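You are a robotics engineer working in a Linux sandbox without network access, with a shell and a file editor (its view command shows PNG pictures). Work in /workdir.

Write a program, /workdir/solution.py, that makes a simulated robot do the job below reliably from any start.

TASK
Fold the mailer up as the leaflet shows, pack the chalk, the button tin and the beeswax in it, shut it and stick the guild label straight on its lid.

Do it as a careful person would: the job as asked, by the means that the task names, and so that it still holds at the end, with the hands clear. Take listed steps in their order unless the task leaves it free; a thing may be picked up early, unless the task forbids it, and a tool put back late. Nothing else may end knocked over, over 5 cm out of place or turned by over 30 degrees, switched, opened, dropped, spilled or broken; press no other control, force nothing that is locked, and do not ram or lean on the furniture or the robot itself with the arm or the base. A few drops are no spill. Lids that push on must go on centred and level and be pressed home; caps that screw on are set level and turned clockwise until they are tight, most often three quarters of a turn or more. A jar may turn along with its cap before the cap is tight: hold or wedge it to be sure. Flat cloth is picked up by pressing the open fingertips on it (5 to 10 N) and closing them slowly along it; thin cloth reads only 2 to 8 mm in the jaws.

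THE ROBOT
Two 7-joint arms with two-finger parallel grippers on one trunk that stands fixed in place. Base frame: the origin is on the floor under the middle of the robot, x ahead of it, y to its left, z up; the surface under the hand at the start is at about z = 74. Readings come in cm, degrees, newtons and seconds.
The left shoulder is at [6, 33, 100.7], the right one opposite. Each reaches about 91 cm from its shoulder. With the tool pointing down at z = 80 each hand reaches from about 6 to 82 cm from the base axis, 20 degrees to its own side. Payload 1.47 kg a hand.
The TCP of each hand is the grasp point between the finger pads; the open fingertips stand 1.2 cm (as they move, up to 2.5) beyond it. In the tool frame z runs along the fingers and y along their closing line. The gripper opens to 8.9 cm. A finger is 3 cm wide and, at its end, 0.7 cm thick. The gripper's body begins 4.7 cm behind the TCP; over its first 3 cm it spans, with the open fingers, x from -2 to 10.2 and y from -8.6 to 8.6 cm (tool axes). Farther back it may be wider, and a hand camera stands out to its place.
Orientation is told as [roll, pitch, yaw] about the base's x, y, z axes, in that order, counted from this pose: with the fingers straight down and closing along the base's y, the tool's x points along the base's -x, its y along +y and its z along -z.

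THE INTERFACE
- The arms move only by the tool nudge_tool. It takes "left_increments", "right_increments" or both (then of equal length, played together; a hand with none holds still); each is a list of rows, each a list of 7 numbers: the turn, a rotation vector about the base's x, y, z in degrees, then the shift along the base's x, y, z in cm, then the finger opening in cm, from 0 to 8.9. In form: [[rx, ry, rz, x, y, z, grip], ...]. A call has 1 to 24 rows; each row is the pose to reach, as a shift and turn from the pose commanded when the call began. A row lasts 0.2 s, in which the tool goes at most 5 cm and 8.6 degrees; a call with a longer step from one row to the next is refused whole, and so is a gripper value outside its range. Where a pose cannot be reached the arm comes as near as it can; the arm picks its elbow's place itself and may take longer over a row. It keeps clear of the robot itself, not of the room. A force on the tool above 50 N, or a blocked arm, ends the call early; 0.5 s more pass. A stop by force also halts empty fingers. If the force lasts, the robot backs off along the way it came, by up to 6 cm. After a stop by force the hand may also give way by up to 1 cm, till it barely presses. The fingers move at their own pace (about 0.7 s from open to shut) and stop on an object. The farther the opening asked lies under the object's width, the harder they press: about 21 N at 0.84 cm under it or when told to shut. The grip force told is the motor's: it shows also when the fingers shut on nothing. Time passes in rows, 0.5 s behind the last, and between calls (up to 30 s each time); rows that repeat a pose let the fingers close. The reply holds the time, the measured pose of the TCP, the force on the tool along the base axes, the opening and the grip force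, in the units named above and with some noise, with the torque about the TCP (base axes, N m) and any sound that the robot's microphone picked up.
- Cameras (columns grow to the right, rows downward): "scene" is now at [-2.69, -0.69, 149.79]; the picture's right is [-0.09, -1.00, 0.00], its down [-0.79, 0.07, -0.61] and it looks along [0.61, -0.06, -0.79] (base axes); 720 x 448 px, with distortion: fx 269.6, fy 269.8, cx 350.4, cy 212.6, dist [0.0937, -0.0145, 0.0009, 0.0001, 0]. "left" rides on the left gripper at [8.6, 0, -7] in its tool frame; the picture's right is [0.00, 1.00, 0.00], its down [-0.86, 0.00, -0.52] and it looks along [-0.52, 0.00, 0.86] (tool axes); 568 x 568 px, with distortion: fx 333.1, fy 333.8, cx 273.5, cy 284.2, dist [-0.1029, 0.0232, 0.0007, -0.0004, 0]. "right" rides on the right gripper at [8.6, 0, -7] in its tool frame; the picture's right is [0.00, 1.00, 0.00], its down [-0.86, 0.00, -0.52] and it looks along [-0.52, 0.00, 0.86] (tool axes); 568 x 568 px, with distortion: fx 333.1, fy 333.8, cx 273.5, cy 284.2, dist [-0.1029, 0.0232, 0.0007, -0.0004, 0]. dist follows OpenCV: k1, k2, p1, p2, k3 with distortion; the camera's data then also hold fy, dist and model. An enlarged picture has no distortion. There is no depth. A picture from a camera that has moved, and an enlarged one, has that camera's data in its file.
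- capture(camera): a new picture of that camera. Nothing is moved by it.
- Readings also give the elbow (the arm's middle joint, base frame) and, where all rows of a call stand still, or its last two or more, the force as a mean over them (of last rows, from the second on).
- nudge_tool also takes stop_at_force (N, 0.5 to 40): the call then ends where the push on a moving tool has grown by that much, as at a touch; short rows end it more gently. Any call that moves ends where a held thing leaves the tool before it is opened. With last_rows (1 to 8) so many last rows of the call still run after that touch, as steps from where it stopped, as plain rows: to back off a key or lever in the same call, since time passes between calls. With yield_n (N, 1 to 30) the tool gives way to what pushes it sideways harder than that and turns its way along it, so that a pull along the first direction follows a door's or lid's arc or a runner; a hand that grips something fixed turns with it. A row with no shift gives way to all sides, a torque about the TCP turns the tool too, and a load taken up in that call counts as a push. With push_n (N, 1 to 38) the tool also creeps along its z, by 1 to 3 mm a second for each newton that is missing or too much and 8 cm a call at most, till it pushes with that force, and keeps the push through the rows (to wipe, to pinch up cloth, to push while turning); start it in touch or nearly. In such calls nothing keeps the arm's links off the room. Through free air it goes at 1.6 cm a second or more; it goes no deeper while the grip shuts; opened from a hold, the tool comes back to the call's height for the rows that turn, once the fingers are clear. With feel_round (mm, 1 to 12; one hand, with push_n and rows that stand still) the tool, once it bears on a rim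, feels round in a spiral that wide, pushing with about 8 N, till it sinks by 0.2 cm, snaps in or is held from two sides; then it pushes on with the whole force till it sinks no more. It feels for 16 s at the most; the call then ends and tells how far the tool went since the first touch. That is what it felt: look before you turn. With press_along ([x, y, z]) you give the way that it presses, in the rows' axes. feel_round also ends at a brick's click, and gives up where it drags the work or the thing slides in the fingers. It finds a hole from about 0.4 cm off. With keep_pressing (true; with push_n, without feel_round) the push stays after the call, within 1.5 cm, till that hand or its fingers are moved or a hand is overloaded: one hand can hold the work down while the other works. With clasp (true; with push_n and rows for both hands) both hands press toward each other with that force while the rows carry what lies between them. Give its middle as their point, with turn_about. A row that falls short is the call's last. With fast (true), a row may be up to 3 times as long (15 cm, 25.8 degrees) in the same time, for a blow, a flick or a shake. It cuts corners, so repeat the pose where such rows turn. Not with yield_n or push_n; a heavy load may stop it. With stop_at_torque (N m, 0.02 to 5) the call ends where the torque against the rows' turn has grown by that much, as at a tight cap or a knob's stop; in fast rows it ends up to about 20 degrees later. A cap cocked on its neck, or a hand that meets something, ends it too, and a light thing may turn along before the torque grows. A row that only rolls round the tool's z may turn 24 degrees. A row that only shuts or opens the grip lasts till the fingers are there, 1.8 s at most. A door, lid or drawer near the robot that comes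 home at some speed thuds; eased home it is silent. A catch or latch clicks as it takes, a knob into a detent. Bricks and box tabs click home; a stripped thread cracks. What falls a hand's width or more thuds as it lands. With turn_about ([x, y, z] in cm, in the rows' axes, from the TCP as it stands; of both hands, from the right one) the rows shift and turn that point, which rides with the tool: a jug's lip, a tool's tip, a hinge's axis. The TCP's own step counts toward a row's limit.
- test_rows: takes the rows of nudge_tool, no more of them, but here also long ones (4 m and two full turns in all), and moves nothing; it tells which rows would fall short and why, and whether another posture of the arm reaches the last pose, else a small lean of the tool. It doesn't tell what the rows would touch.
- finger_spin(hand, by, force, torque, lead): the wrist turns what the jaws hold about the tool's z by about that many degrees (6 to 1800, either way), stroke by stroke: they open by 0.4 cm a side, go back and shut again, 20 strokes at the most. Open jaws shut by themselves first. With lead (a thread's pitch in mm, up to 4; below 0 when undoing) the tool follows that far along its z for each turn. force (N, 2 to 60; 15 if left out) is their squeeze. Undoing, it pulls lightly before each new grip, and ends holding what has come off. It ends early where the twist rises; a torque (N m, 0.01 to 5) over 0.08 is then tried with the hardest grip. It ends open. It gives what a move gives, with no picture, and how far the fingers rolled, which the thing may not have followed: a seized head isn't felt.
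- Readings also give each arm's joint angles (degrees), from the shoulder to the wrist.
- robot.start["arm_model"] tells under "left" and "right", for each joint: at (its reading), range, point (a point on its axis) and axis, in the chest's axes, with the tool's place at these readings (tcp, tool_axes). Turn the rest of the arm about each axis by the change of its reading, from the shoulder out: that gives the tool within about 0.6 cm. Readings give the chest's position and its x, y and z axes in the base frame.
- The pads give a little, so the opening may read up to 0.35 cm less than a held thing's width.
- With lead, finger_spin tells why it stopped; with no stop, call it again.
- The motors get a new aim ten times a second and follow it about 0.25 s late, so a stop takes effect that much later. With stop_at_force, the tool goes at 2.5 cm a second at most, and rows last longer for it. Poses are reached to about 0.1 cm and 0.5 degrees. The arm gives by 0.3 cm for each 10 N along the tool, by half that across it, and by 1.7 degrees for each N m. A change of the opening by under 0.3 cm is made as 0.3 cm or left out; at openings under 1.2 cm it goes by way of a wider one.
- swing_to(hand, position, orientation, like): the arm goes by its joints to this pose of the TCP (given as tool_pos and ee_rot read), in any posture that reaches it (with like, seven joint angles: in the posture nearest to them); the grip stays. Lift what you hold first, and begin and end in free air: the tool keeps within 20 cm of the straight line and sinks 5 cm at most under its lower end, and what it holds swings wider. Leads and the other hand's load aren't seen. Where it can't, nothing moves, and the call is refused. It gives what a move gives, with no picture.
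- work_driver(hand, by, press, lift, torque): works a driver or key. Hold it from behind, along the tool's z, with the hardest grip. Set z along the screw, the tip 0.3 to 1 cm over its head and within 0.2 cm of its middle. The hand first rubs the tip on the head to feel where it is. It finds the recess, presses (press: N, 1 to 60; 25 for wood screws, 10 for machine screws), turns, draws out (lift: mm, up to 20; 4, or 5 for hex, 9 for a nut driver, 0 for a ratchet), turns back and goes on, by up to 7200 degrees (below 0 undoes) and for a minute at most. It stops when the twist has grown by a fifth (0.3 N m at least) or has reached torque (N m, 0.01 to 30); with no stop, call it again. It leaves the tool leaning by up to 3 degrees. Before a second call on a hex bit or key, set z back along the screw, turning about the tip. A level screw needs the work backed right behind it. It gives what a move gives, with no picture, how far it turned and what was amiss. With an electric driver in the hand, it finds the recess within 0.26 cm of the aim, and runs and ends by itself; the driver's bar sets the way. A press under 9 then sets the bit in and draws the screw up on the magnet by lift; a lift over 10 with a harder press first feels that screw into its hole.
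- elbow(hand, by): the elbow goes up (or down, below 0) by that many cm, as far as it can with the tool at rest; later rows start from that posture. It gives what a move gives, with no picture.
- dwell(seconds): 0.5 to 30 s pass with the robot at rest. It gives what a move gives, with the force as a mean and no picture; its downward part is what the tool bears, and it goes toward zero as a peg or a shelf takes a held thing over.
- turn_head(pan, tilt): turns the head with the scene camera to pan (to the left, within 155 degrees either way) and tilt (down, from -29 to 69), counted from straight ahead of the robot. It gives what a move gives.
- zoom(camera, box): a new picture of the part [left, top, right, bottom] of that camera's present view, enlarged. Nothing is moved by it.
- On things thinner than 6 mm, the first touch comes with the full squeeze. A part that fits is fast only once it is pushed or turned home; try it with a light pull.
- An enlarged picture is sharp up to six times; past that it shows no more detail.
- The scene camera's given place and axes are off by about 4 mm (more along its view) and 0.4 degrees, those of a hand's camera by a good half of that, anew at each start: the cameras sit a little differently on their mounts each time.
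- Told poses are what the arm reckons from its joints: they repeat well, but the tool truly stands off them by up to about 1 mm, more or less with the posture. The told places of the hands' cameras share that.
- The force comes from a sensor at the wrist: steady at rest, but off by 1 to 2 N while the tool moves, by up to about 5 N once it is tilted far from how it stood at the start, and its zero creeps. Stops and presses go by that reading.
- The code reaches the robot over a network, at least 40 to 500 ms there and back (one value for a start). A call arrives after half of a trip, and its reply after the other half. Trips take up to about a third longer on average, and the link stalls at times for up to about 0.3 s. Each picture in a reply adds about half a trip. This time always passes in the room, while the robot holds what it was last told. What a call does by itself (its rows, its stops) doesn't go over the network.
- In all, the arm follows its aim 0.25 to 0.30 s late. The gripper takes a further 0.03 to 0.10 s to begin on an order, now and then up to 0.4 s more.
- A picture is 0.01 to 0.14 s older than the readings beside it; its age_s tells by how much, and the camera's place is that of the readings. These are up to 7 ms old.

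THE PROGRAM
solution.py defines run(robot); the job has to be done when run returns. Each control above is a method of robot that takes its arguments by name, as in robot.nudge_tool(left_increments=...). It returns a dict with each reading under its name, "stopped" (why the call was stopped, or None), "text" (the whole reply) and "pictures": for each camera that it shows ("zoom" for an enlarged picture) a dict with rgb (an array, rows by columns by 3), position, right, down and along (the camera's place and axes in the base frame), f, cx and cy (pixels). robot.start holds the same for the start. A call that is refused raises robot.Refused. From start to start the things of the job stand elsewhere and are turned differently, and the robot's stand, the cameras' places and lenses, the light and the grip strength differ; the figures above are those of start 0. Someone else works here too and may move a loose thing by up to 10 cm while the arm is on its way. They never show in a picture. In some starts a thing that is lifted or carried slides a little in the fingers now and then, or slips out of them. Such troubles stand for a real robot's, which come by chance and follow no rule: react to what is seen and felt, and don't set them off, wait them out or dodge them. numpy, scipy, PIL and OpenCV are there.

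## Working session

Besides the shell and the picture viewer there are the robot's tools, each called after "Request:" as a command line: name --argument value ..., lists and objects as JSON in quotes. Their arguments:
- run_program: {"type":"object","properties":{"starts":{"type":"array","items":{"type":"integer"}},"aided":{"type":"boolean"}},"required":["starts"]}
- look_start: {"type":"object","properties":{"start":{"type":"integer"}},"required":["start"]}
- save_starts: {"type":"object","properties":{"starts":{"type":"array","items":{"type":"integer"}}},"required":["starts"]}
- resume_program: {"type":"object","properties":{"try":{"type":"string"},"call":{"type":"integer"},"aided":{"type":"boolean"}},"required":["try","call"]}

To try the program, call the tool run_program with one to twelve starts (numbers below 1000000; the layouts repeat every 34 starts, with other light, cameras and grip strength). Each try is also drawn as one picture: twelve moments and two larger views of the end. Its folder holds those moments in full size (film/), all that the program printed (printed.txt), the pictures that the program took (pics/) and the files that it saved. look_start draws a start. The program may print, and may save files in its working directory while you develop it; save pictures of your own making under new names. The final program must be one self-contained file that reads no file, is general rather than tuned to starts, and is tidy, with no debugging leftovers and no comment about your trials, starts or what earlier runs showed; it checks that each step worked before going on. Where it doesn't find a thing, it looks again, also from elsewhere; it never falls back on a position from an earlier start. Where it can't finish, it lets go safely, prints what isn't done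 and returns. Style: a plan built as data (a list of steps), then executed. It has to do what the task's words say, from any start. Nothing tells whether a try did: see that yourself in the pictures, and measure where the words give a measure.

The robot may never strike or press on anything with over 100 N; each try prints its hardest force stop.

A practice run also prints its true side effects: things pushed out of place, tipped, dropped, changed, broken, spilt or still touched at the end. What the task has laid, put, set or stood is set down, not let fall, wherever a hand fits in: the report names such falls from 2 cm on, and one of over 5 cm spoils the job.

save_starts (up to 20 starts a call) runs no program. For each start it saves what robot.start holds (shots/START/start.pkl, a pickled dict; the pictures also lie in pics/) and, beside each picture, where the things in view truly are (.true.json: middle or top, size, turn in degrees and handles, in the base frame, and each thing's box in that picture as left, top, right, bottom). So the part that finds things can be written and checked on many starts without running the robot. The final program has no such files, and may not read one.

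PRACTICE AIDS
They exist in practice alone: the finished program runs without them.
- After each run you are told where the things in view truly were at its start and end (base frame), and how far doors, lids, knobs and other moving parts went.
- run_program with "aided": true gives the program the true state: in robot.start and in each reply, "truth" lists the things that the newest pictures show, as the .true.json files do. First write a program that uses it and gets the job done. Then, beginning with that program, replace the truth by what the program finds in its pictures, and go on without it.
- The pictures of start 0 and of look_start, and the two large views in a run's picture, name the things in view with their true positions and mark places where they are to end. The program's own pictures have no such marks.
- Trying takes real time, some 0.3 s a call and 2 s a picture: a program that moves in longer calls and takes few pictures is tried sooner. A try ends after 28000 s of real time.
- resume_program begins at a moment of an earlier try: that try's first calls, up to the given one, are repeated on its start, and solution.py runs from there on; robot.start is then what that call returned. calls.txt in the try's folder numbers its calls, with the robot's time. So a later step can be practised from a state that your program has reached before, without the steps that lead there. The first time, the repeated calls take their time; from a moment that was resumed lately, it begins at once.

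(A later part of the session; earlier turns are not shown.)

Request:
run_program --starts '[102,103,105,106,107,108,109,110]' --aided true

```text
start 102: the program ran to its end; ended at 718 s after 429 calls; force stops 0; side effects: none; picture: runs/074_start102/film.png
truly, at the start (base frame, cm): mailer middle [55.6, -10.1, 74.1], turned -36.0 degrees; chalk middle [67.1, 31.0, 74.8], turned -11.0 degrees; mailer inside top [55.8, -9.7, 74.3], turned -36.0 degrees; button tin middle [46.9, 18.7, 74.8], turned 77.0 degrees; beeswax middle [52.4, 32.5, 74.8], turned 145.0 degrees; guild label middle [62.0, -37.9, 81.6], turned -72.0 degrees; mailer left lid wing middle [56.6, 9.2, 74.1], turned to 0.0 degrees (shut 90.0, open 0.0); mailer left back ear middle [51.1, 3.0, 74.1], turned to 0.0 degrees (shut 90.0, open 0.0); mailer front wall middle [50.8, -16.7, 74.1], turned to 0.0 degrees (shut 90.0, open 0.0); mailer left front ear middle [41.8, -10.0, 74.1], turned to -0.0 degrees (shut 90.0, open 0.0); mailer left inner wall middle [40.1, 1.1, 74.1], turned to -0.0 degrees (shut 90.0, open 0.0); mailer left wall top middle [42.8, -0.9, 74.1], turned to -0.0 degrees (shut 90.0, open 0.0); mailer tuck flap middle [69.5, 9.4, 74.1], turned to -0.0 degrees (shut 90.0, open 0.0); mailer left outer wall middle [45.5, -2.8, 74.1], turned to -0.0 degrees (shut 90.0, open 0.0); mailer lid middle [65.1, 3.2, 74.1], turned to -0.0 degrees (shut 90.0, open 0.0); mailer right front ear middle [60.0, -23.2, 74.1], turned to -0.0 degrees (shut 90.0, open 0.0)
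truly, at the end (base frame, cm): mailer middle [45.3, 0.9, 74.1], turned -88.0 degrees; guild label middle [44.9, -0.2, 80.2], turned -88.0 degrees; mailer left wall top middle [45.0, 9.9, 80.2], turned to 93.0 degrees (shut 90.0, open 0.0); label feeder middle [67.1, -36.3, 77.7], turned -72.0 degrees; mailer left front ear middle [42.0, 9.8, 77.1], turned to 89.4 degrees (shut 90.0, open 0.0)
truly, parts that move: mailer left lid wing turns from 90 (shut) to 0 (open) degrees: 0 at the start, 0 to 161.7 on the way, 90.9 at the end; mailer left back ear turns from 90 (shut) to 0 (open) degrees: 0 at the start, -20.8 to 149.8 on the way, 89.5 at the end; mailer front wall turns from 90 (shut) to 0 (open) degrees: 0 at the start, 0 to 147.1 on the way, 89.2 at the end; mailer left front ear turns from 90 (shut) to 0 (open) degrees: -0 at the start, -27.9 to 155.8 on the way, 89.4 at the end; mailer left inner wall turns from 90 (shut) to 0 (open) degrees: -0 at the start, -0 to 109.5 on the way, 86.3 at the end; mailer left wall top turns from 90 (shut) to 0 (open) degrees: -0 at the start, -0 to 99 on the way, 93 at the end; mailer tuck flap turns from 90 (shut) to 0 (open) degrees: -0 at the start, -1.9 to 114.9 on the way, 88.1 at the end; mailer left outer wall turns from 90 (shut) to 0 (open) degrees: -0 at the start, -0 to 90.4 on the way, 89.6 at the end
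done; call 423

start 103: the program ran to its end; ended at 276 s after 159 calls; force stops 0; side effects: none; picture: runs/074_start103/film.png
truly, at the start (base frame, cm): mailer middle [56.4, -10.1, 74.1], turned -126.0 degrees; chalk middle [74.9, 15.7, 74.8], turned 89.0 degrees; mailer inside top [56.8, -10.4, 74.3], turned -126.0 degrees; button tin middle [56.9, 22.8, 74.8], turned -39.0 degrees; beeswax middle [81.5, 10.7, 74.8], turned -165.0 degrees; guild label middle [56.8, -37.8, 81.6], turned -94.0 degrees; mailer right front ear middle [43.3, -14.6, 74.1], turned to -0.0 degrees (shut 90.0, open 0.0); mailer right outer wall middle [49.2, -20.2, 74.1], turned to -0.0 degrees (shut 90.0, open 0.0); mailer right wall top middle [47.2, -23.0, 74.1], turned to -0.0 degrees (shut 90.0, open 0.0); mailer right inner wall middle [45.3, -25.7, 74.1], turned to -0.0 degrees (shut 90.0, open 0.0); mailer front wall middle [49.8, -5.4, 74.1], turned to 0.0 degrees (shut 90.0, open 0.0); mailer right back ear middle [56.4, -24.0, 74.1], turned to 0.0 degrees (shut 90.0, open 0.0); mailer left front ear middle [56.4, 3.7, 74.1], turned to -0.0 degrees (shut 90.0, open 0.0); mailer back wall middle [63.1, -14.9, 74.1], turned to -0.0 degrees (shut 90.0, open 0.0); mailer right lid wing middle [63.6, -28.1, 74.1], turned to 0.0 degrees (shut 90.0, open 0.0); label feeder middle [62.1, -38.2, 77.7], turned -94.0 degrees
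truly, at the end (base frame, cm): mailer middle [45.8, 2.2, 74.2], turned -92.0 degrees; chalk middle [66.8, 30.2, 74.8], turned 43.0 degrees; mailer inside top [46.2, 2.2, 74.3], turned -92.0 degrees; button tin middle [57.3, 33.8, 74.8], turned 23.0 degrees; beeswax middle [75.6, 29.2, 74.8], turned -78.0 degrees; guild label middle [56.8, -37.8, 81.6], turned -94.0 degrees; mailer tuck flap middle [57.2, 1.8, 91.8], turned to 1.9 degrees (shut 90.0, open 0.0); mailer left lid wing middle [55.1, 12.3, 84.6], turned to 0.7 degrees (shut 90.0, open 0.0); label feeder middle [62.1, -38.2, 77.7], turned -94.0 degrees; mailer lid middle [54.8, 1.9, 84.6], turned to 1.0 degrees (shut 90.0, open 0.0); mailer right lid wing middle [54.5, -8.5, 84.6], turned to -1.4 degrees (shut 90.0, open 0.0); mailer right inner wall middle [45.2, -16.8, 74.3], turned to 0.2 degrees (shut 90.0, open 0.0); mailer left back ear middle [52.5, 13.2, 76.8], turned to -4.8 degrees (shut 90.0, open 0.0); mailer right wall top middle [45.3, -13.5, 74.2], turned to 0.7 degrees (shut 90.0, open 0.0); mailer right back ear middle [50.8, -9.0, 77.2], turned to 22.4 degrees (shut 90.0, open 0.0); mailer back wall middle [52.0, 2.0, 77.0], turned to 69.4 degrees (shut 90.0, open 0.0)
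truly, parts that move: mailer right front ear turns from 90 (shut) to 0 (open) degrees: -0 at the start, -27.9 to 142.4 on the way, 78.4 at the end; mailer right outer wall turns from 90 (shut) to 0 (open) degrees: -0 at the start, -0.2 to 2.9 on the way, 0.4 at the end; mailer right wall top turns from 90 (shut) to 0 (open) degrees: -0 at the start, -0 to 1.4 on the way, 0.7 at the end; mailer right inner wall turns from 90 (shut) to 0 (open) degrees: -0 at the start, -0 to 0.2 on the way, 0.2 at the end; mailer front wall turns from 90 (shut) to 0 (open) degrees: 0 at the start, 0 to 146.8 on the way, 76.2 at the end; mailer right back ear turns from 90 (shut) to 0 (open) degrees: 0 at the start, -19.2 to 44.3 on the way, 22.4 at the end; mailer left front ear turns from 90 (shut) to 0 (open) degrees: -0 at the start, -27.9 to -0 on the way, -10.4 at the end; mailer back wall turns from 90 (shut) to 0 (open) degrees: -0 at the start, -0 to 145.2 on the way, 69.4 at the end
Trouble on trying to fold the right ears in: the mailer has not taken the shape it should have
FAILED at 5 fold the right ears in call 159

start 105: the program ran to its end; ended at 213 s after 123 calls; force stops 1, the hardest at 50 N; side effects: none; picture: runs/074_start105/film.png
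truly, at the start (base frame, cm): mailer middle [54.0, -1.5, 74.1], turned -83.0 degrees; chalk middle [51.3, 28.7, 74.8], turned 144.0 degrees; mailer inside top [54.4, -1.5, 74.3], turned -83.0 degrees; button tin middle [70.1, 24.1, 74.8], turned 91.0 degrees; beeswax middle [74.5, 16.7, 74.8], turned 115.0 degrees; guild label middle [64.5, -30.7, 81.6], turned -118.0 degrees; mailer right front ear middle [47.5, -13.7, 74.1], turned to -0.0 degrees (shut 90.0, open 0.0); mailer front wall middle [45.9, -2.5, 74.1], turned to 0.0 degrees (shut 90.0, open 0.0); mailer right outer wall middle [55.6, -13.8, 74.1], turned to -0.0 degrees (shut 90.0, open 0.0); mailer right wall top middle [56.0, -17.2, 74.1], turned to -0.0 degrees (shut 90.0, open 0.0); mailer right inner wall middle [56.4, -20.5, 74.1], turned to -0.0 degrees (shut 90.0, open 0.0); mailer left inner wall middle [51.7, 17.4, 74.1], turned to -0.0 degrees (shut 90.0, open 0.0); mailer left wall top middle [52.1, 14.1, 74.1], turned to -0.0 degrees (shut 90.0, open 0.0); mailer left front ear middle [44.6, 8.6, 74.1], turned to -0.0 degrees (shut 90.0, open 0.0); mailer right back ear middle [63.5, -11.7, 74.1], turned to 0.0 degrees (shut 90.0, open 0.0); mailer left outer wall middle [52.5, 10.8, 74.1], turned to -0.0 degrees (shut 90.0, open 0.0)
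truly, at the end (base frame, cm): mailer middle [47.1, 1.6, 74.8], turned -90.0 degrees; chalk middle [53.5, 34.5, 74.8], turned -133.0 degrees; mailer inside top [47.5, 1.6, 74.9], turned -90.0 degrees; button tin middle [65.1, 29.8, 74.8], turned 146.0 degrees; beeswax middle [74.4, 31.6, 74.8], turned -136.0 degrees; guild label middle [64.5, -30.7, 81.6], turned -118.0 degrees; mailer right front ear middle [41.4, -9.6, 78.4], turned to -9.7 degrees (shut 90.0, open 0.0); mailer right wall top middle [47.0, -14.2, 74.9], turned to 0.0 degrees (shut 90.0, open 0.0); mailer right outer wall middle [47.0, -10.8, 74.9], turned to 0.3 degrees (shut 90.0, open 0.0); mailer right inner wall middle [47.0, -17.5, 74.9], turned to 0.0 degrees (shut 90.0, open 0.0); mailer front wall middle [41.9, 1.6, 78.5], turned to 79.9 degrees (shut 90.0, open 0.0); mailer right back ear middle [55.0, -9.7, 74.2], turned to 0.1 degrees (shut 90.0, open 0.0); mailer left inner wall middle [47.2, 20.7, 75.0], turned to -0.0 degrees (shut 90.0, open 0.0); mailer back wall middle [55.3, 1.5, 74.2], turned to 7.6 degrees (shut 90.0, open 0.0); mailer left wall top middle [47.2, 17.4, 74.9], turned to -0.0 degrees (shut 90.0, open 0.0); mailer left front ear middle [41.6, 12.8, 78.4], turned to -9.7 degrees (shut 90.0, open 0.0)
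truly, parts that move: mailer right front ear turns from 90 (shut) to 0 (open) degrees: -0 at the start, -27.1 to -0 on the way, -9.7 at the end; mailer front wall turns from 90 (shut) to 0 (open) degrees: 0 at the start, 0 to 146.3 on the way, 79.9 at the end; mailer right outer wall turns from 90 (shut) to 0 (open) degrees: -0 at the start, -0 to 0.3 on the way, 0.3 at the end; mailer right wall top turns from 90 (shut) to 0 (open) degrees: -0 at the start, -0 to -0 on the way, 0 at the end; mailer right inner wall turns from 90 (shut) to 0 (open) degrees: -0 at the start, -0 to -0 on the way, 0 at the end; mailer left inner wall turns from 90 (shut) to 0 (open) degrees: -0 at the start, -0 to -0 on the way, -0 at the end; mailer left wall top turns from 90 (shut) to 0 (open) degrees: -0 at the start, -0 to -0 on the way, -0 at the end; mailer left front ear turns from 90 (shut) to 0 (open) degrees: -0 at the start, -27.1 to 0.1 on the way, -9.7 at the end
Trouble on trying to start the back crease: stopped in row 5 (right hand): the force on the tool passed its limit at 50 N (the readings are from after the stop); the commanded pose is now the measured one
FAILED at 3 start the back crease call 123

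start 106: the program ran to its end; ended at 636 s after 389 calls; force stops 0; side effects: none; picture: runs/074_start106/film.png
truly, at the start (base frame, cm): mailer middle [56.6, 5.3, 74.1], turned -171.0 degrees; chalk middle [48.9, 28.9, 74.8], turned 46.0 degrees; mailer inside top [56.7, 4.9, 74.3], turned -171.0 degrees; button tin middle [53.9, 44.4, 74.8], turned -42.0 degrees; beeswax middle [58.8, 33.4, 74.8], turned -21.0 degrees; guild label middle [53.0, -34.1, 81.6], turned -89.0 degrees; mailer right back ear middle [46.8, -4.4, 74.1], turned to 0.0 degrees (shut 90.0, open 0.0); mailer right lid wing middle [49.0, -12.4, 74.1], turned to 0.0 degrees (shut 90.0, open 0.0); mailer right outer wall middle [44.4, 3.3, 74.1], turned to -0.0 degrees (shut 90.0, open 0.0); mailer right wall top middle [41.1, 2.8, 74.1], turned to -0.0 degrees (shut 90.0, open 0.0); mailer right inner wall middle [37.8, 2.2, 74.1], turned to -0.0 degrees (shut 90.0, open 0.0); mailer back wall middle [58.0, -2.8, 74.1], turned to -0.0 degrees (shut 90.0, open 0.0); mailer lid middle [59.3, -10.7, 74.1], turned to -0.0 degrees (shut 90.0, open 0.0); mailer right front ear middle [44.2, 11.5, 74.1], turned to -0.0 degrees (shut 90.0, open 0.0); mailer tuck flap middle [60.5, -18.3, 74.1], turned to -0.0 degrees (shut 90.0, open 0.0); mailer front wall middle [55.3, 13.4, 74.1], turned to 0.0 degrees (shut 90.0, open 0.0)
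truly, at the end (base frame, cm): mailer middle [45.7, 2.8, 74.1], turned -89.0 degrees; guild label middle [45.7, 2.0, 80.2], turned -89.0 degrees; label feeder middle [58.3, -34.0, 77.7], turned -89.0 degrees; mailer left wall top middle [45.5, 11.9, 80.2], turned to 92.3 degrees (shut 90.0, open 0.0); mailer left front ear middle [42.6, 11.8, 77.1], turned to 89.4 degrees (shut 90.0, open 0.0); mailer left outer wall middle [45.5, 12.2, 77.2], turned to 89.6 degrees (shut 90.0, open 0.0); mailer left inner wall middle [45.5, 11.5, 77.3], turned to 87.1 degrees (shut 90.0, open 0.0); mailer left lid wing middle [45.7, 11.1, 77.8], turned to 89.5 degrees (shut 90.0, open 0.0)
truly, parts that move: mailer right back ear turns from 90 (shut) to 0 (open) degrees: 0 at the start, -20.8 to 138.9 on the way, 89.5 at the end; mailer right lid wing turns from 90 (shut) to 0 (open) degrees: 0 at the start, 0 to 160.9 on the way, 90.7 at the end; mailer right outer wall turns from 90 (shut) to 0 (open) degrees: -0 at the start, -0.1 to 90.4 on the way, 89.5 at the end; mailer right wall top turns from 90 (shut) to 0 (open) degrees: -0 at the start, -0 to 94 on the way, 91.4 at the end; mailer right inner wall turns from 90 (shut) to 0 (open) degrees: -0 at the start, -0 to 119.6 on the way, 88 at the end; mailer back wall turns from 90 (shut) to 0 (open) degrees: -0 at the start, -0 to 145.8 on the way, 91.2 at the end; mailer lid turns from 90 (shut) to 0 (open) degrees: -0 at the start, -1.4 to 91.5 on the way, 91.5 at the end; mailer right front ear turns from 90 (shut) to 0 (open) degrees: -0 at the start, -27.9 to 144 on the way, 89.4 at the end
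done; call 376

start 107: the program ran to its end; ended at 240 s after 127 calls; force stops 3, the hardest at 66 N; side effects: none; picture: runs/074_start107/film.png
truly, at the start (base frame, cm): mailer middle [60.5, -4.8, 74.1], turned 125.0 degrees; chalk middle [63.7, 29.6, 74.8], turned -117.0 degrees; mailer inside top [60.1, -5.1, 74.3], turned 125.0 degrees; button tin middle [77.0, 28.0, 74.8], turned -173.0 degrees; beeswax middle [51.4, 28.7, 74.8], turned -10.0 degrees; guild label middle [58.7, -38.4, 81.6], turned -91.0 degrees; mailer tuck flap middle [40.9, -18.6, 74.1], turned to -0.0 degrees (shut 90.0, open 0.0); mailer lid middle [47.2, -14.2, 74.1], turned to -0.0 degrees (shut 90.0, open 0.0); mailer left lid wing middle [53.2, -22.7, 74.1], turned to 0.0 degrees (shut 90.0, open 0.0); mailer right lid wing middle [41.2, -5.6, 74.1], turned to 0.0 degrees (shut 90.0, open 0.0); mailer back wall middle [53.7, -9.6, 74.1], turned to -0.0 degrees (shut 90.0, open 0.0); mailer left back ear middle [60.3, -18.7, 74.1], turned to 0.0 degrees (shut 90.0, open 0.0); mailer right back ear middle [47.4, -0.3, 74.1], turned to 0.0 degrees (shut 90.0, open 0.0); mailer left outer wall middle [67.6, -15.0, 74.1], turned to -0.0 degrees (shut 90.0, open 0.0); mailer right outer wall middle [53.3, 5.3, 74.1], turned to -0.0 degrees (shut 90.0, open 0.0); label feeder middle [64.0, -38.5, 77.7], turned -91.0 degrees
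truly, at the end (base frame, cm): mailer middle [57.6, 3.8, 74.2], turned 175.0 degrees; chalk middle [63.2, 31.9, 74.8], turned -137.0 degrees; mailer inside top [57.5, 3.4, 74.3], turned 175.0 degrees; button tin middle [77.0, 28.0, 74.8], turned -173.0 degrees; beeswax middle [53.1, 35.6, 74.8], turned 48.0 degrees; guild label middle [58.7, -38.4, 81.6], turned -91.0 degrees; mailer right lid wing middle [45.8, -11.5, 74.2], turned to 0.3 degrees (shut 90.0, open 0.0); mailer right back ear middle [45.7, -3.3, 74.2], turned to 0.0 degrees (shut 90.0, open 0.0); mailer left front ear middle [69.4, 10.8, 74.2], turned to 0.2 degrees (shut 90.0, open 0.0); mailer right wall top middle [41.8, 5.1, 74.1], turned to -1.3 degrees (shut 90.0, open 0.0); mailer right outer wall middle [45.2, 4.8, 74.2], turned to 0.0 degrees (shut 90.0, open 0.0); mailer right inner wall middle [38.5, 5.4, 74.1], turned to 0.0 degrees (shut 90.0, open 0.0); mailer lid middle [56.2, -12.4, 74.2], turned to -0.0 degrees (shut 90.0, open 0.0); mailer back wall middle [56.9, -4.4, 74.2], turned to -0.0 degrees (shut 90.0, open 0.0); mailer left wall top middle [73.3, 2.4, 74.2], turned to 0.1 degrees (shut 90.0, open 0.0); mailer left outer wall middle [69.9, 2.7, 74.2], turned to 0.1 degrees (shut 90.0, open 0.0)
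truly, parts that move: mailer tuck flap turns from 90 (shut) to 0 (open) degrees: -0 at the start, -0 to -0 on the way, 0 at the end; mailer lid turns from 90 (shut) to 0 (open) degrees: -0 at the start, -0 to -0 on the way, -0 at the end; mailer left lid wing turns from 90 (shut) to 0 (open) degrees: 0 at the start, 0 to 0.3 on the way, 0.3 at the end; mailer right lid wing turns from 90 (shut) to 0 (open) degrees: 0 at the start, 0 to 0.3 on the way, 0.3 at the end; mailer back wall turns from 90 (shut) to 0 (open) degrees: -0 at the start, -0.1 to -0 on the way, -0 at the end; mailer left back ear turns from 90 (shut) to 0 (open) degrees: 0 at the start, 0 to 0.2 on the way, 0.2 at the end; mailer right back ear turns from 90 (shut) to 0 (open) degrees: 0 at the start, 0 to 0 on the way, 0 at the end; mailer left outer wall turns from 90 (shut) to 0 (open) degrees: -0 at the start, -0 to 0.3 on the way, 0.1 at the end
Trouble on trying to bring the flat mailer to the front of the table: stopped in row 4 (right hand): the force on the tool passed its limit at 60 N (the readings are from after the stop); the commanded pose is now the measured one
Trouble on trying to bring the flat mailer to the front of the table: stopped in row 3 (right hand): the force on the tool passed its limit at 66 N (the readings are from after the stop); the commanded pose is now the measured one
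Trouble on trying to bring the flat mailer to the front of the table: stopped in row 4 (right hand): the force on the tool passed its limit at 56 N (the readings are from after the stop); the commanded pose is now the measured one
FAILED at 1 bring the flat mailer to the front of the table call 127

start 108: the program ran to its end; ended at 659 s after 399 calls; force stops 0; side effects: none; picture: runs/074_start108/film.png
truly, at the start (base frame, cm): mailer middle [52.2, -0.5, 74.1], turned -60.0 degrees; chalk middle [85.8, 19.9, 74.8], turned -52.0 degrees; mailer inside top [52.5, -0.3, 74.3], turned -60.0 degrees; button tin middle [50.3, 28.9, 74.8], turned 21.0 degrees; beeswax middle [75.4, 37.4, 74.8], turned 156.0 degrees; guild label middle [56.3, -35.9, 81.6], turned -99.0 degrees; mailer right front ear middle [50.9, -14.3, 74.1], turned to -0.0 degrees (shut 90.0, open 0.0); mailer front wall middle [45.1, -4.6, 74.1], turned to 0.0 degrees (shut 90.0, open 0.0); mailer right outer wall middle [58.4, -11.2, 74.1], turned to -0.0 degrees (shut 90.0, open 0.0); mailer left inner wall middle [42.6, 16.0, 74.1], turned to -0.0 degrees (shut 90.0, open 0.0); mailer right wall top middle [60.1, -14.2, 74.1], turned to -0.0 degrees (shut 90.0, open 0.0); mailer left wall top middle [44.3, 13.2, 74.1], turned to -0.0 degrees (shut 90.0, open 0.0); mailer left back ear middle [53.5, 13.3, 74.1], turned to 0.0 degrees (shut 90.0, open 0.0); mailer right inner wall middle [61.8, -17.0, 74.1], turned to -0.0 degrees (shut 90.0, open 0.0); mailer left front ear middle [39.6, 5.2, 74.1], turned to -0.0 degrees (shut 90.0, open 0.0); mailer left lid wing middle [61.0, 16.7, 74.1], turned to 0.0 degrees (shut 90.0, open 0.0)
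truly, at the end (base frame, cm): mailer middle [45.4, 0.7, 74.1], turned -87.0 degrees; guild label middle [45.4, -0.1, 80.2], turned -88.0 degrees; label feeder middle [61.6, -36.7, 77.7], turned -99.0 degrees; mailer left wall top middle [45.0, 9.7, 80.2], turned to 93.0 degrees (shut 90.0, open 0.0); mailer right wall top middle [45.9, -8.3, 80.2], turned to 91.1 degrees (shut 90.0, open 0.0)
truly, parts that move: mailer right front ear turns from 90 (shut) to 0 (open) degrees: -0 at the start, -29.7 to 139.7 on the way, 89.4 at the end; mailer front wall turns from 90 (shut) to 0 (open) degrees: 0 at the start, 0 to 147.6 on the way, 89.2 at the end; mailer right outer wall turns from 90 (shut) to 0 (open) degrees: -0 at the start, -0.1 to 90.4 on the way, 89.5 at the end; mailer left inner wall turns from 90 (shut) to 0 (open) degrees: -0 at the start, -0 to 109.2 on the way, 86.4 at the end; mailer right wall top turns from 90 (shut) to 0 (open) degrees: -0 at the start, -0 to 94 on the way, 91.1 at the end; mailer left wall top turns from 90 (shut) to 0 (open) degrees: -0 at the start, -0 to 98.8 on the way, 93 at the end; mailer left back ear turns from 90 (shut) to 0 (open) degrees: 0 at the start, -19.3 to 150.7 on the way, 89.5 at the end; mailer right inner wall turns from 90 (shut) to 0 (open) degrees: -0 at the start, -0 to 119.6 on the way, 88.2 at the end
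done; call 394

start 109: the program ran to its end; ended at 310 s after 158 calls; force stops 0; side effects: none; picture: runs/074_start109/film.png
truly, at the start (base frame, cm): mailer middle [53.4, 4.1, 74.1], turned -105.0 degrees; chalk middle [80.2, 17.0, 74.8], turned -109.0 degrees; mailer inside top [53.8, 4.0, 74.3], turned -105.0 degrees; button tin middle [69.1, 18.5, 74.8], turned -33.0 degrees; beeswax middle [48.3, 26.1, 74.8], turned -2.0 degrees; guild label middle [63.1, -42.0, 81.6], turned -83.0 degrees; mailer right inner wall middle [48.4, -14.3, 74.1], turned to -0.0 degrees (shut 90.0, open 0.0); mailer right wall top middle [49.2, -11.1, 74.1], turned to -0.0 degrees (shut 90.0, open 0.0); mailer right back ear middle [58.2, -8.9, 74.1], turned to 0.0 degrees (shut 90.0, open 0.0); mailer right outer wall middle [50.1, -7.9, 74.1], turned to -0.0 degrees (shut 90.0, open 0.0); mailer right lid wing middle [66.3, -10.2, 74.1], turned to 0.0 degrees (shut 90.0, open 0.0); mailer right front ear middle [42.7, -4.6, 74.1], turned to -0.0 degrees (shut 90.0, open 0.0); mailer back wall middle [61.3, 2.0, 74.1], turned to -0.0 degrees (shut 90.0, open 0.0); mailer left front ear middle [48.6, 17.1, 74.1], turned to -0.0 degrees (shut 90.0, open 0.0); mailer lid middle [69.1, -0.1, 74.1], turned to -0.0 degrees (shut 90.0, open 0.0); label feeder middle [68.3, -41.4, 77.7], turned -83.0 degrees
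truly, at the end (base frame, cm): mailer middle [42.9, 2.2, 74.2], turned -93.0 degrees; chalk middle [75.8, 29.7, 74.8], turned -138.0 degrees; mailer inside top [43.3, 2.2, 74.3], turned -93.0 degrees; button tin middle [67.0, 29.5, 74.8], turned 27.0 degrees; beeswax middle [52.1, 35.0, 74.8], turned 47.0 degrees; guild label middle [63.1, -42.0, 81.6], turned -83.0 degrees; mailer tuck flap middle [53.9, 1.6, 92.0], turned to 1.3 degrees (shut 90.0, open 0.0); mailer left lid wing middle [52.1, 12.1, 84.7], turned to 0.6 degrees (shut 90.0, open 0.0); mailer lid middle [51.6, 1.7, 84.7], turned to 1.0 degrees (shut 90.0, open 0.0); mailer right lid wing middle [51.0, -8.7, 84.6], turned to -1.4 degrees (shut 90.0, open 0.0); label feeder middle [68.3, -41.4, 77.7], turned -83.0 degrees; mailer right inner wall middle [41.8, -16.8, 74.3], turned to 0.4 degrees (shut 90.0, open 0.0); mailer left back ear middle [49.8, 13.1, 76.8], turned to -6.3 degrees (shut 90.0, open 0.0); mailer right wall top middle [42.0, -13.6, 74.2], turned to 1.1 degrees (shut 90.0, open 0.0); mailer right back ear middle [47.5, -9.1, 77.2], turned to 22.8 degrees (shut 90.0, open 0.0); mailer back wall middle [49.0, 1.9, 77.0], turned to 70.8 degrees (shut 90.0, open 0.0)
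truly, parts that move: mailer right inner wall turns from 90 (shut) to 0 (open) degrees: -0 at the start, -0 to 0.4 on the way, 0.4 at the end; mailer right wall top turns from 90 (shut) to 0 (open) degrees: -0 at the start, -0 to 1.3 on the way, 1.1 at the end; mailer right back ear turns from 90 (shut) to 0 (open) degrees: 0 at the start, -21.2 to 44.6 on the way, 22.8 at the end; mailer right outer wall turns from 90 (shut) to 0 (open) degrees: -0 at the start, -0.1 to 4.2 on the way, 0.3 at the end; mailer right lid wing turns from 90 (shut) to 0 (open) degrees: 0 at the start, -3.6 to 0 on the way, -1.4 at the end; mailer right front ear turns from 90 (shut) to 0 (open) degrees: -0 at the start, -28.1 to 142.8 on the way, 81.2 at the end; mailer back wall turns from 90 (shut) to 0 (open) degrees: -0 at the start, -0 to 146 on the way, 70.8 at the end; mailer left front ear turns from 90 (shut) to 0 (open) degrees: -0 at the start, -28.1 to 0.1 on the way, -11.4 at the end
Trouble on trying to fold the right ears in: the mailer has not taken the shape it should have
FAILED at 5 fold the right ears in call 158

start 110: the program ran to its end; ended at 627 s after 380 calls; force stops 0; side effects: none; picture: runs/074_start110/film.png
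truly, at the start (base frame, cm): mailer middle [58.0, 6.8, 74.1], turned -128.0 degrees; chalk middle [66.2, 45.2, 74.8], turned 58.0 degrees; mailer inside top [58.3, 6.5, 74.3], turned -128.0 degrees; button tin middle [73.5, 35.1, 74.8], turned 160.0 degrees; beeswax middle [52.1, 27.6, 74.8], turned -158.0 degrees; guild label middle [63.5, -26.7, 81.6], turned -126.0 degrees; mailer right inner wall middle [46.3, -8.3, 74.1], turned to -0.0 degrees (shut 90.0, open 0.0); mailer right wall top middle [48.3, -5.7, 74.1], turned to -0.0 degrees (shut 90.0, open 0.0); mailer right outer wall middle [50.4, -3.0, 74.1], turned to -0.0 degrees (shut 90.0, open 0.0); mailer right back ear middle [57.4, -7.0, 74.1], turned to 0.0 degrees (shut 90.0, open 0.0); mailer right front ear middle [44.7, 2.9, 74.1], turned to -0.0 degrees (shut 90.0, open 0.0); mailer right lid wing middle [64.4, -11.4, 74.1], turned to 0.0 degrees (shut 90.0, open 0.0); mailer left front ear middle [58.5, 20.6, 74.1], turned to -0.0 degrees (shut 90.0, open 0.0); mailer back wall middle [64.5, 1.7, 74.1], turned to -0.0 degrees (shut 90.0, open 0.0); mailer left inner wall middle [69.7, 21.8, 74.1], turned to -0.0 degrees (shut 90.0, open 0.0); mailer front wall middle [51.5, 11.8, 74.1], turned to 0.0 degrees (shut 90.0, open 0.0)
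truly, at the end (base frame, cm): mailer middle [45.0, 1.5, 74.1], turned -91.0 degrees; guild label middle [44.8, 0.5, 80.2], turned -91.0 degrees; mailer left wall top middle [45.1, 10.5, 80.2], turned to 92.3 degrees (shut 90.0, open 0.0); mailer left front ear middle [42.2, 10.5, 77.1], turned to 89.4 degrees (shut 90.0, open 0.0); mailer left outer wall middle [45.1, 10.8, 77.2], turned to 89.6 degrees (shut 90.0, open 0.0)
truly, parts that move: mailer right inner wall turns from 90 (shut) to 0 (open) degrees: -0 at the start, -0 to 120.1 on the way, 88.8 at the end; mailer right wall top turns from 90 (shut) to 0 (open) degrees: -0 at the start, -0 to 93.8 on the way, 90.6 at the end; mailer right outer wall turns from 90 (shut) to 0 (open) degrees: -0 at the start, -0.2 to 90.4 on the way, 89.5 at the end; mailer right back ear turns from 90 (shut) to 0 (open) degrees: 0 at the start, -18.1 to 140.1 on the way, 89.5 at the end; mailer right front ear turns from 90 (shut) to 0 (open) degrees: -0 at the start, -27.9 to 143.8 on the way, 89.4 at the end; mailer right lid wing turns from 90 (shut) to 0 (open) degrees: 0 at the start, 0 to 161.7 on the way, 90.8 at the end; mailer left front ear turns from 90 (shut) to 0 (open) degrees: -0 at the start, -27.9 to 154.7 on the way, 89.4 at the end; mailer back wall turns from 90 (shut) to 0 (open) degrees: -0 at the start, -0 to 144.7 on the way, 91.2 at the end
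done; call 380
```

```bash
cd /workdir && wc -l src/*.py && ls runs | tail -12 && cat src/g_plan.py && grep -h MOVED runs/074_*/log.txt | head -30
```

```text
  117 src/a_base.py
  303 src/b_arm.py
  263 src/c_pic.py
  405 src/d_table.py
  433 src/e_fold.py
  139 src/f_label.py
   58 src/g_plan.py
 1718 total
070_start2
071_start2
072_start2
073_start2
074_start102
074_start103
074_start105
074_start106
074_start107
074_start108
074_start109
074_start110
# ---------------------------------------------------------------- the plan

Step = namedtuple('Step', 'what action arguments tries')

PLAN = [
    Step('check the head camera', calibrate, (), 2),
    Step('bring the flat mailer to the front of the table', bring_mailer, (), 3),
    Step('fold the front wall up', fold_front_wall, (), 1),
    Step('start the back crease', start_back_crease, (), 1),
    Step('fold the back wall up', fold_back_wall, (), 1),
    Step('fold the right ears in', fold_right_ears, (), 1),
    Step('roll the right wall in and lock it', lock_right_wall, (), 1),
    Step('fold the left ears in', fold_left_ears, (), 1),
    Step('roll the left wall in and lock it', lock_left_wall, (), 1),
    *[Step(f'pack the {name}', pack, (name,), 1) for name in ITEMS],
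    Step('fold the tuck flap', fold_tuck_flap, (), 1),
    Step('fold the left wing', fold_wing, ('left',), 1),
    Step('fold the right wing', fold_wing, ('right',), 1),
    Step('shut the lid', shut_lid, (), 1),
    Step('take the label', take_label, (), 1),
    Step('stick the label on the lid', stick_label, (), 1),
    Step('press the label down', rub_label_down, (), 1),
]


def let_go(job):
    """Open both hands, draw them back along their fingers and lift them clear."""
    for hand in (job.left, job.right):
        try:
            hand.resync()
            hand.laden = False
            if hand.tips()[2] < TABLE + 24:
                hand.grip(min(hand.width + 2, OPEN))
                hand.shift(-7 * hand.aim.rotation[:, 2], step=2)
                hand.shift((0, -6 * hand.side, 8))
        except (Failed, job.rig.robot.Refused) as trouble:
            print(f'The {hand.name} hand could not draw back: {trouble}')


def attempt(job, step):
    """Do a step, more than once if need be; True if it worked."""
    for _ in range(step.tries):
        try:
            step.action(job, *step.arguments)
            return True
        except (Failed, job.rig.robot.Refused) as trouble:
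            print(f'Trouble on trying to {step.what}: {trouble}')
            let_go(job)
    return False


def run(robot):
    job = Job(robot)
    for index, step in enumerate(PLAN):
        if not attempt(job, step):
            print('Not done:', '; '.join(rest.what for rest in PLAN[index:]))
            return
    print('The mailer is folded, packed, shut and labelled.')
  MOVED beeswax [52.2, 32.6, 75.3] 148.0 > [53.5, 34.5, 77.9] 158.0
  MOVED beeswax [53.5, 34.5, 77.9] 158.0 > [53.5, 34.5, 75.8] 158.0
  MOVED button tin [46.9, 19.0, 75.1] 77.0 > [44.6, 36.5, 77.7] 142.0
  MOVED button tin [44.6, 36.5, 77.7] 142.0 > [44.6, 36.6, 75.8] 142.0
  MOVED mailer [55.6, -10.1, 74.1] -36.0 > [49.0, 2.3, 74.1] -89.0
  MOVED mailer [49.0, 2.3, 74.2] -89.0 > [46.2, 2.4, 74.1] -90.0
  MOVED mailer [46.2, 2.3, 74.2] -90.0 > [48.1, 2.2, 78.2] -90.0
  MOVED mailer [48.1, 2.2, 78.2] -90.0 > [46.8, 2.4, 76.3] -90.0
  MOVED mailer [46.7, 2.3, 76.4] -90.0 > [46.2, 2.4, 74.2] -90.0
  MOVED mailer [44.8, 2.0, 74.2] -89.0 > [45.6, 2.2, 79.8] -89.0
  MOVED mailer [45.6, 2.1, 79.8] -89.0 > [44.8, 1.9, 74.2] -89.0
  MOVED button tin [44.7, 36.3, 75.1] 143.0 > [45.9, 6.0, 81.9] 100.0
  MOVED button tin [45.9, 6.0, 81.9] 100.0 > [45.9, 5.9, 76.5] 100.0
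  MOVED beeswax [53.8, 34.1, 75.2] 164.0 > [46.2, -3.1, 82.0] 119.0
  MOVED beeswax [46.2, -3.1, 82.0] 119.0 > [46.2, -3.0, 76.6] 119.0
  MOVED chalk [67.1, 31.0, 74.8] -11.0 > [71.4, 26.8, 74.8] -14.0
  MOVED chalk [71.4, 26.8, 74.8] -14.0 > [73.4, 24.8, 74.8] -18.0
  MOVED chalk [73.6, 25.1, 75.2] -18.0 > [70.6, 30.1, 77.9] 43.0
  MOVED chalk [70.6, 30.1, 77.9] 43.0 > [70.6, 30.1, 75.9] 43.0
  MOVED chalk [70.9, 29.8, 74.9] 43.0 > [44.3, 1.5, 82.2] 1.0
  MOVED chalk [44.3, 1.5, 81.2] 1.0 > [44.3, 1.5, 75.8] 1.0
  MOVED beeswax [81.3, 10.8, 75.1] -166.0 > [75.6, 29.2, 77.8] -78.0
  MOVED beeswax [75.6, 29.2, 77.8] -78.0 > [75.6, 29.2, 75.8] -78.0
  MOVED chalk [74.8, 15.6, 75.1] 89.0 > [66.8, 30.3, 77.6] 42.0
  MOVED chalk [66.8, 30.3, 77.6] 42.0 > [66.9, 30.2, 75.7] 42.0
  MOVED button tin [56.8, 22.7, 75.2] -39.0 > [57.3, 33.8, 77.8] 22.0
  MOVED button tin [57.3, 33.8, 77.8] 22.0 > [57.3, 33.8, 75.8] 22.0
  MOVED mailer [56.4, -10.1, 74.1] -126.0 > [52.5, 2.0, 74.1] -93.0
  MOVED mailer [52.5, 2.0, 74.1] -93.0 > [48.9, 1.9, 74.1] -90.0
  MOVED mailer [48.9, 1.7, 74.2] -90.0 > [50.8, 1.6, 78.3] -89.0
```

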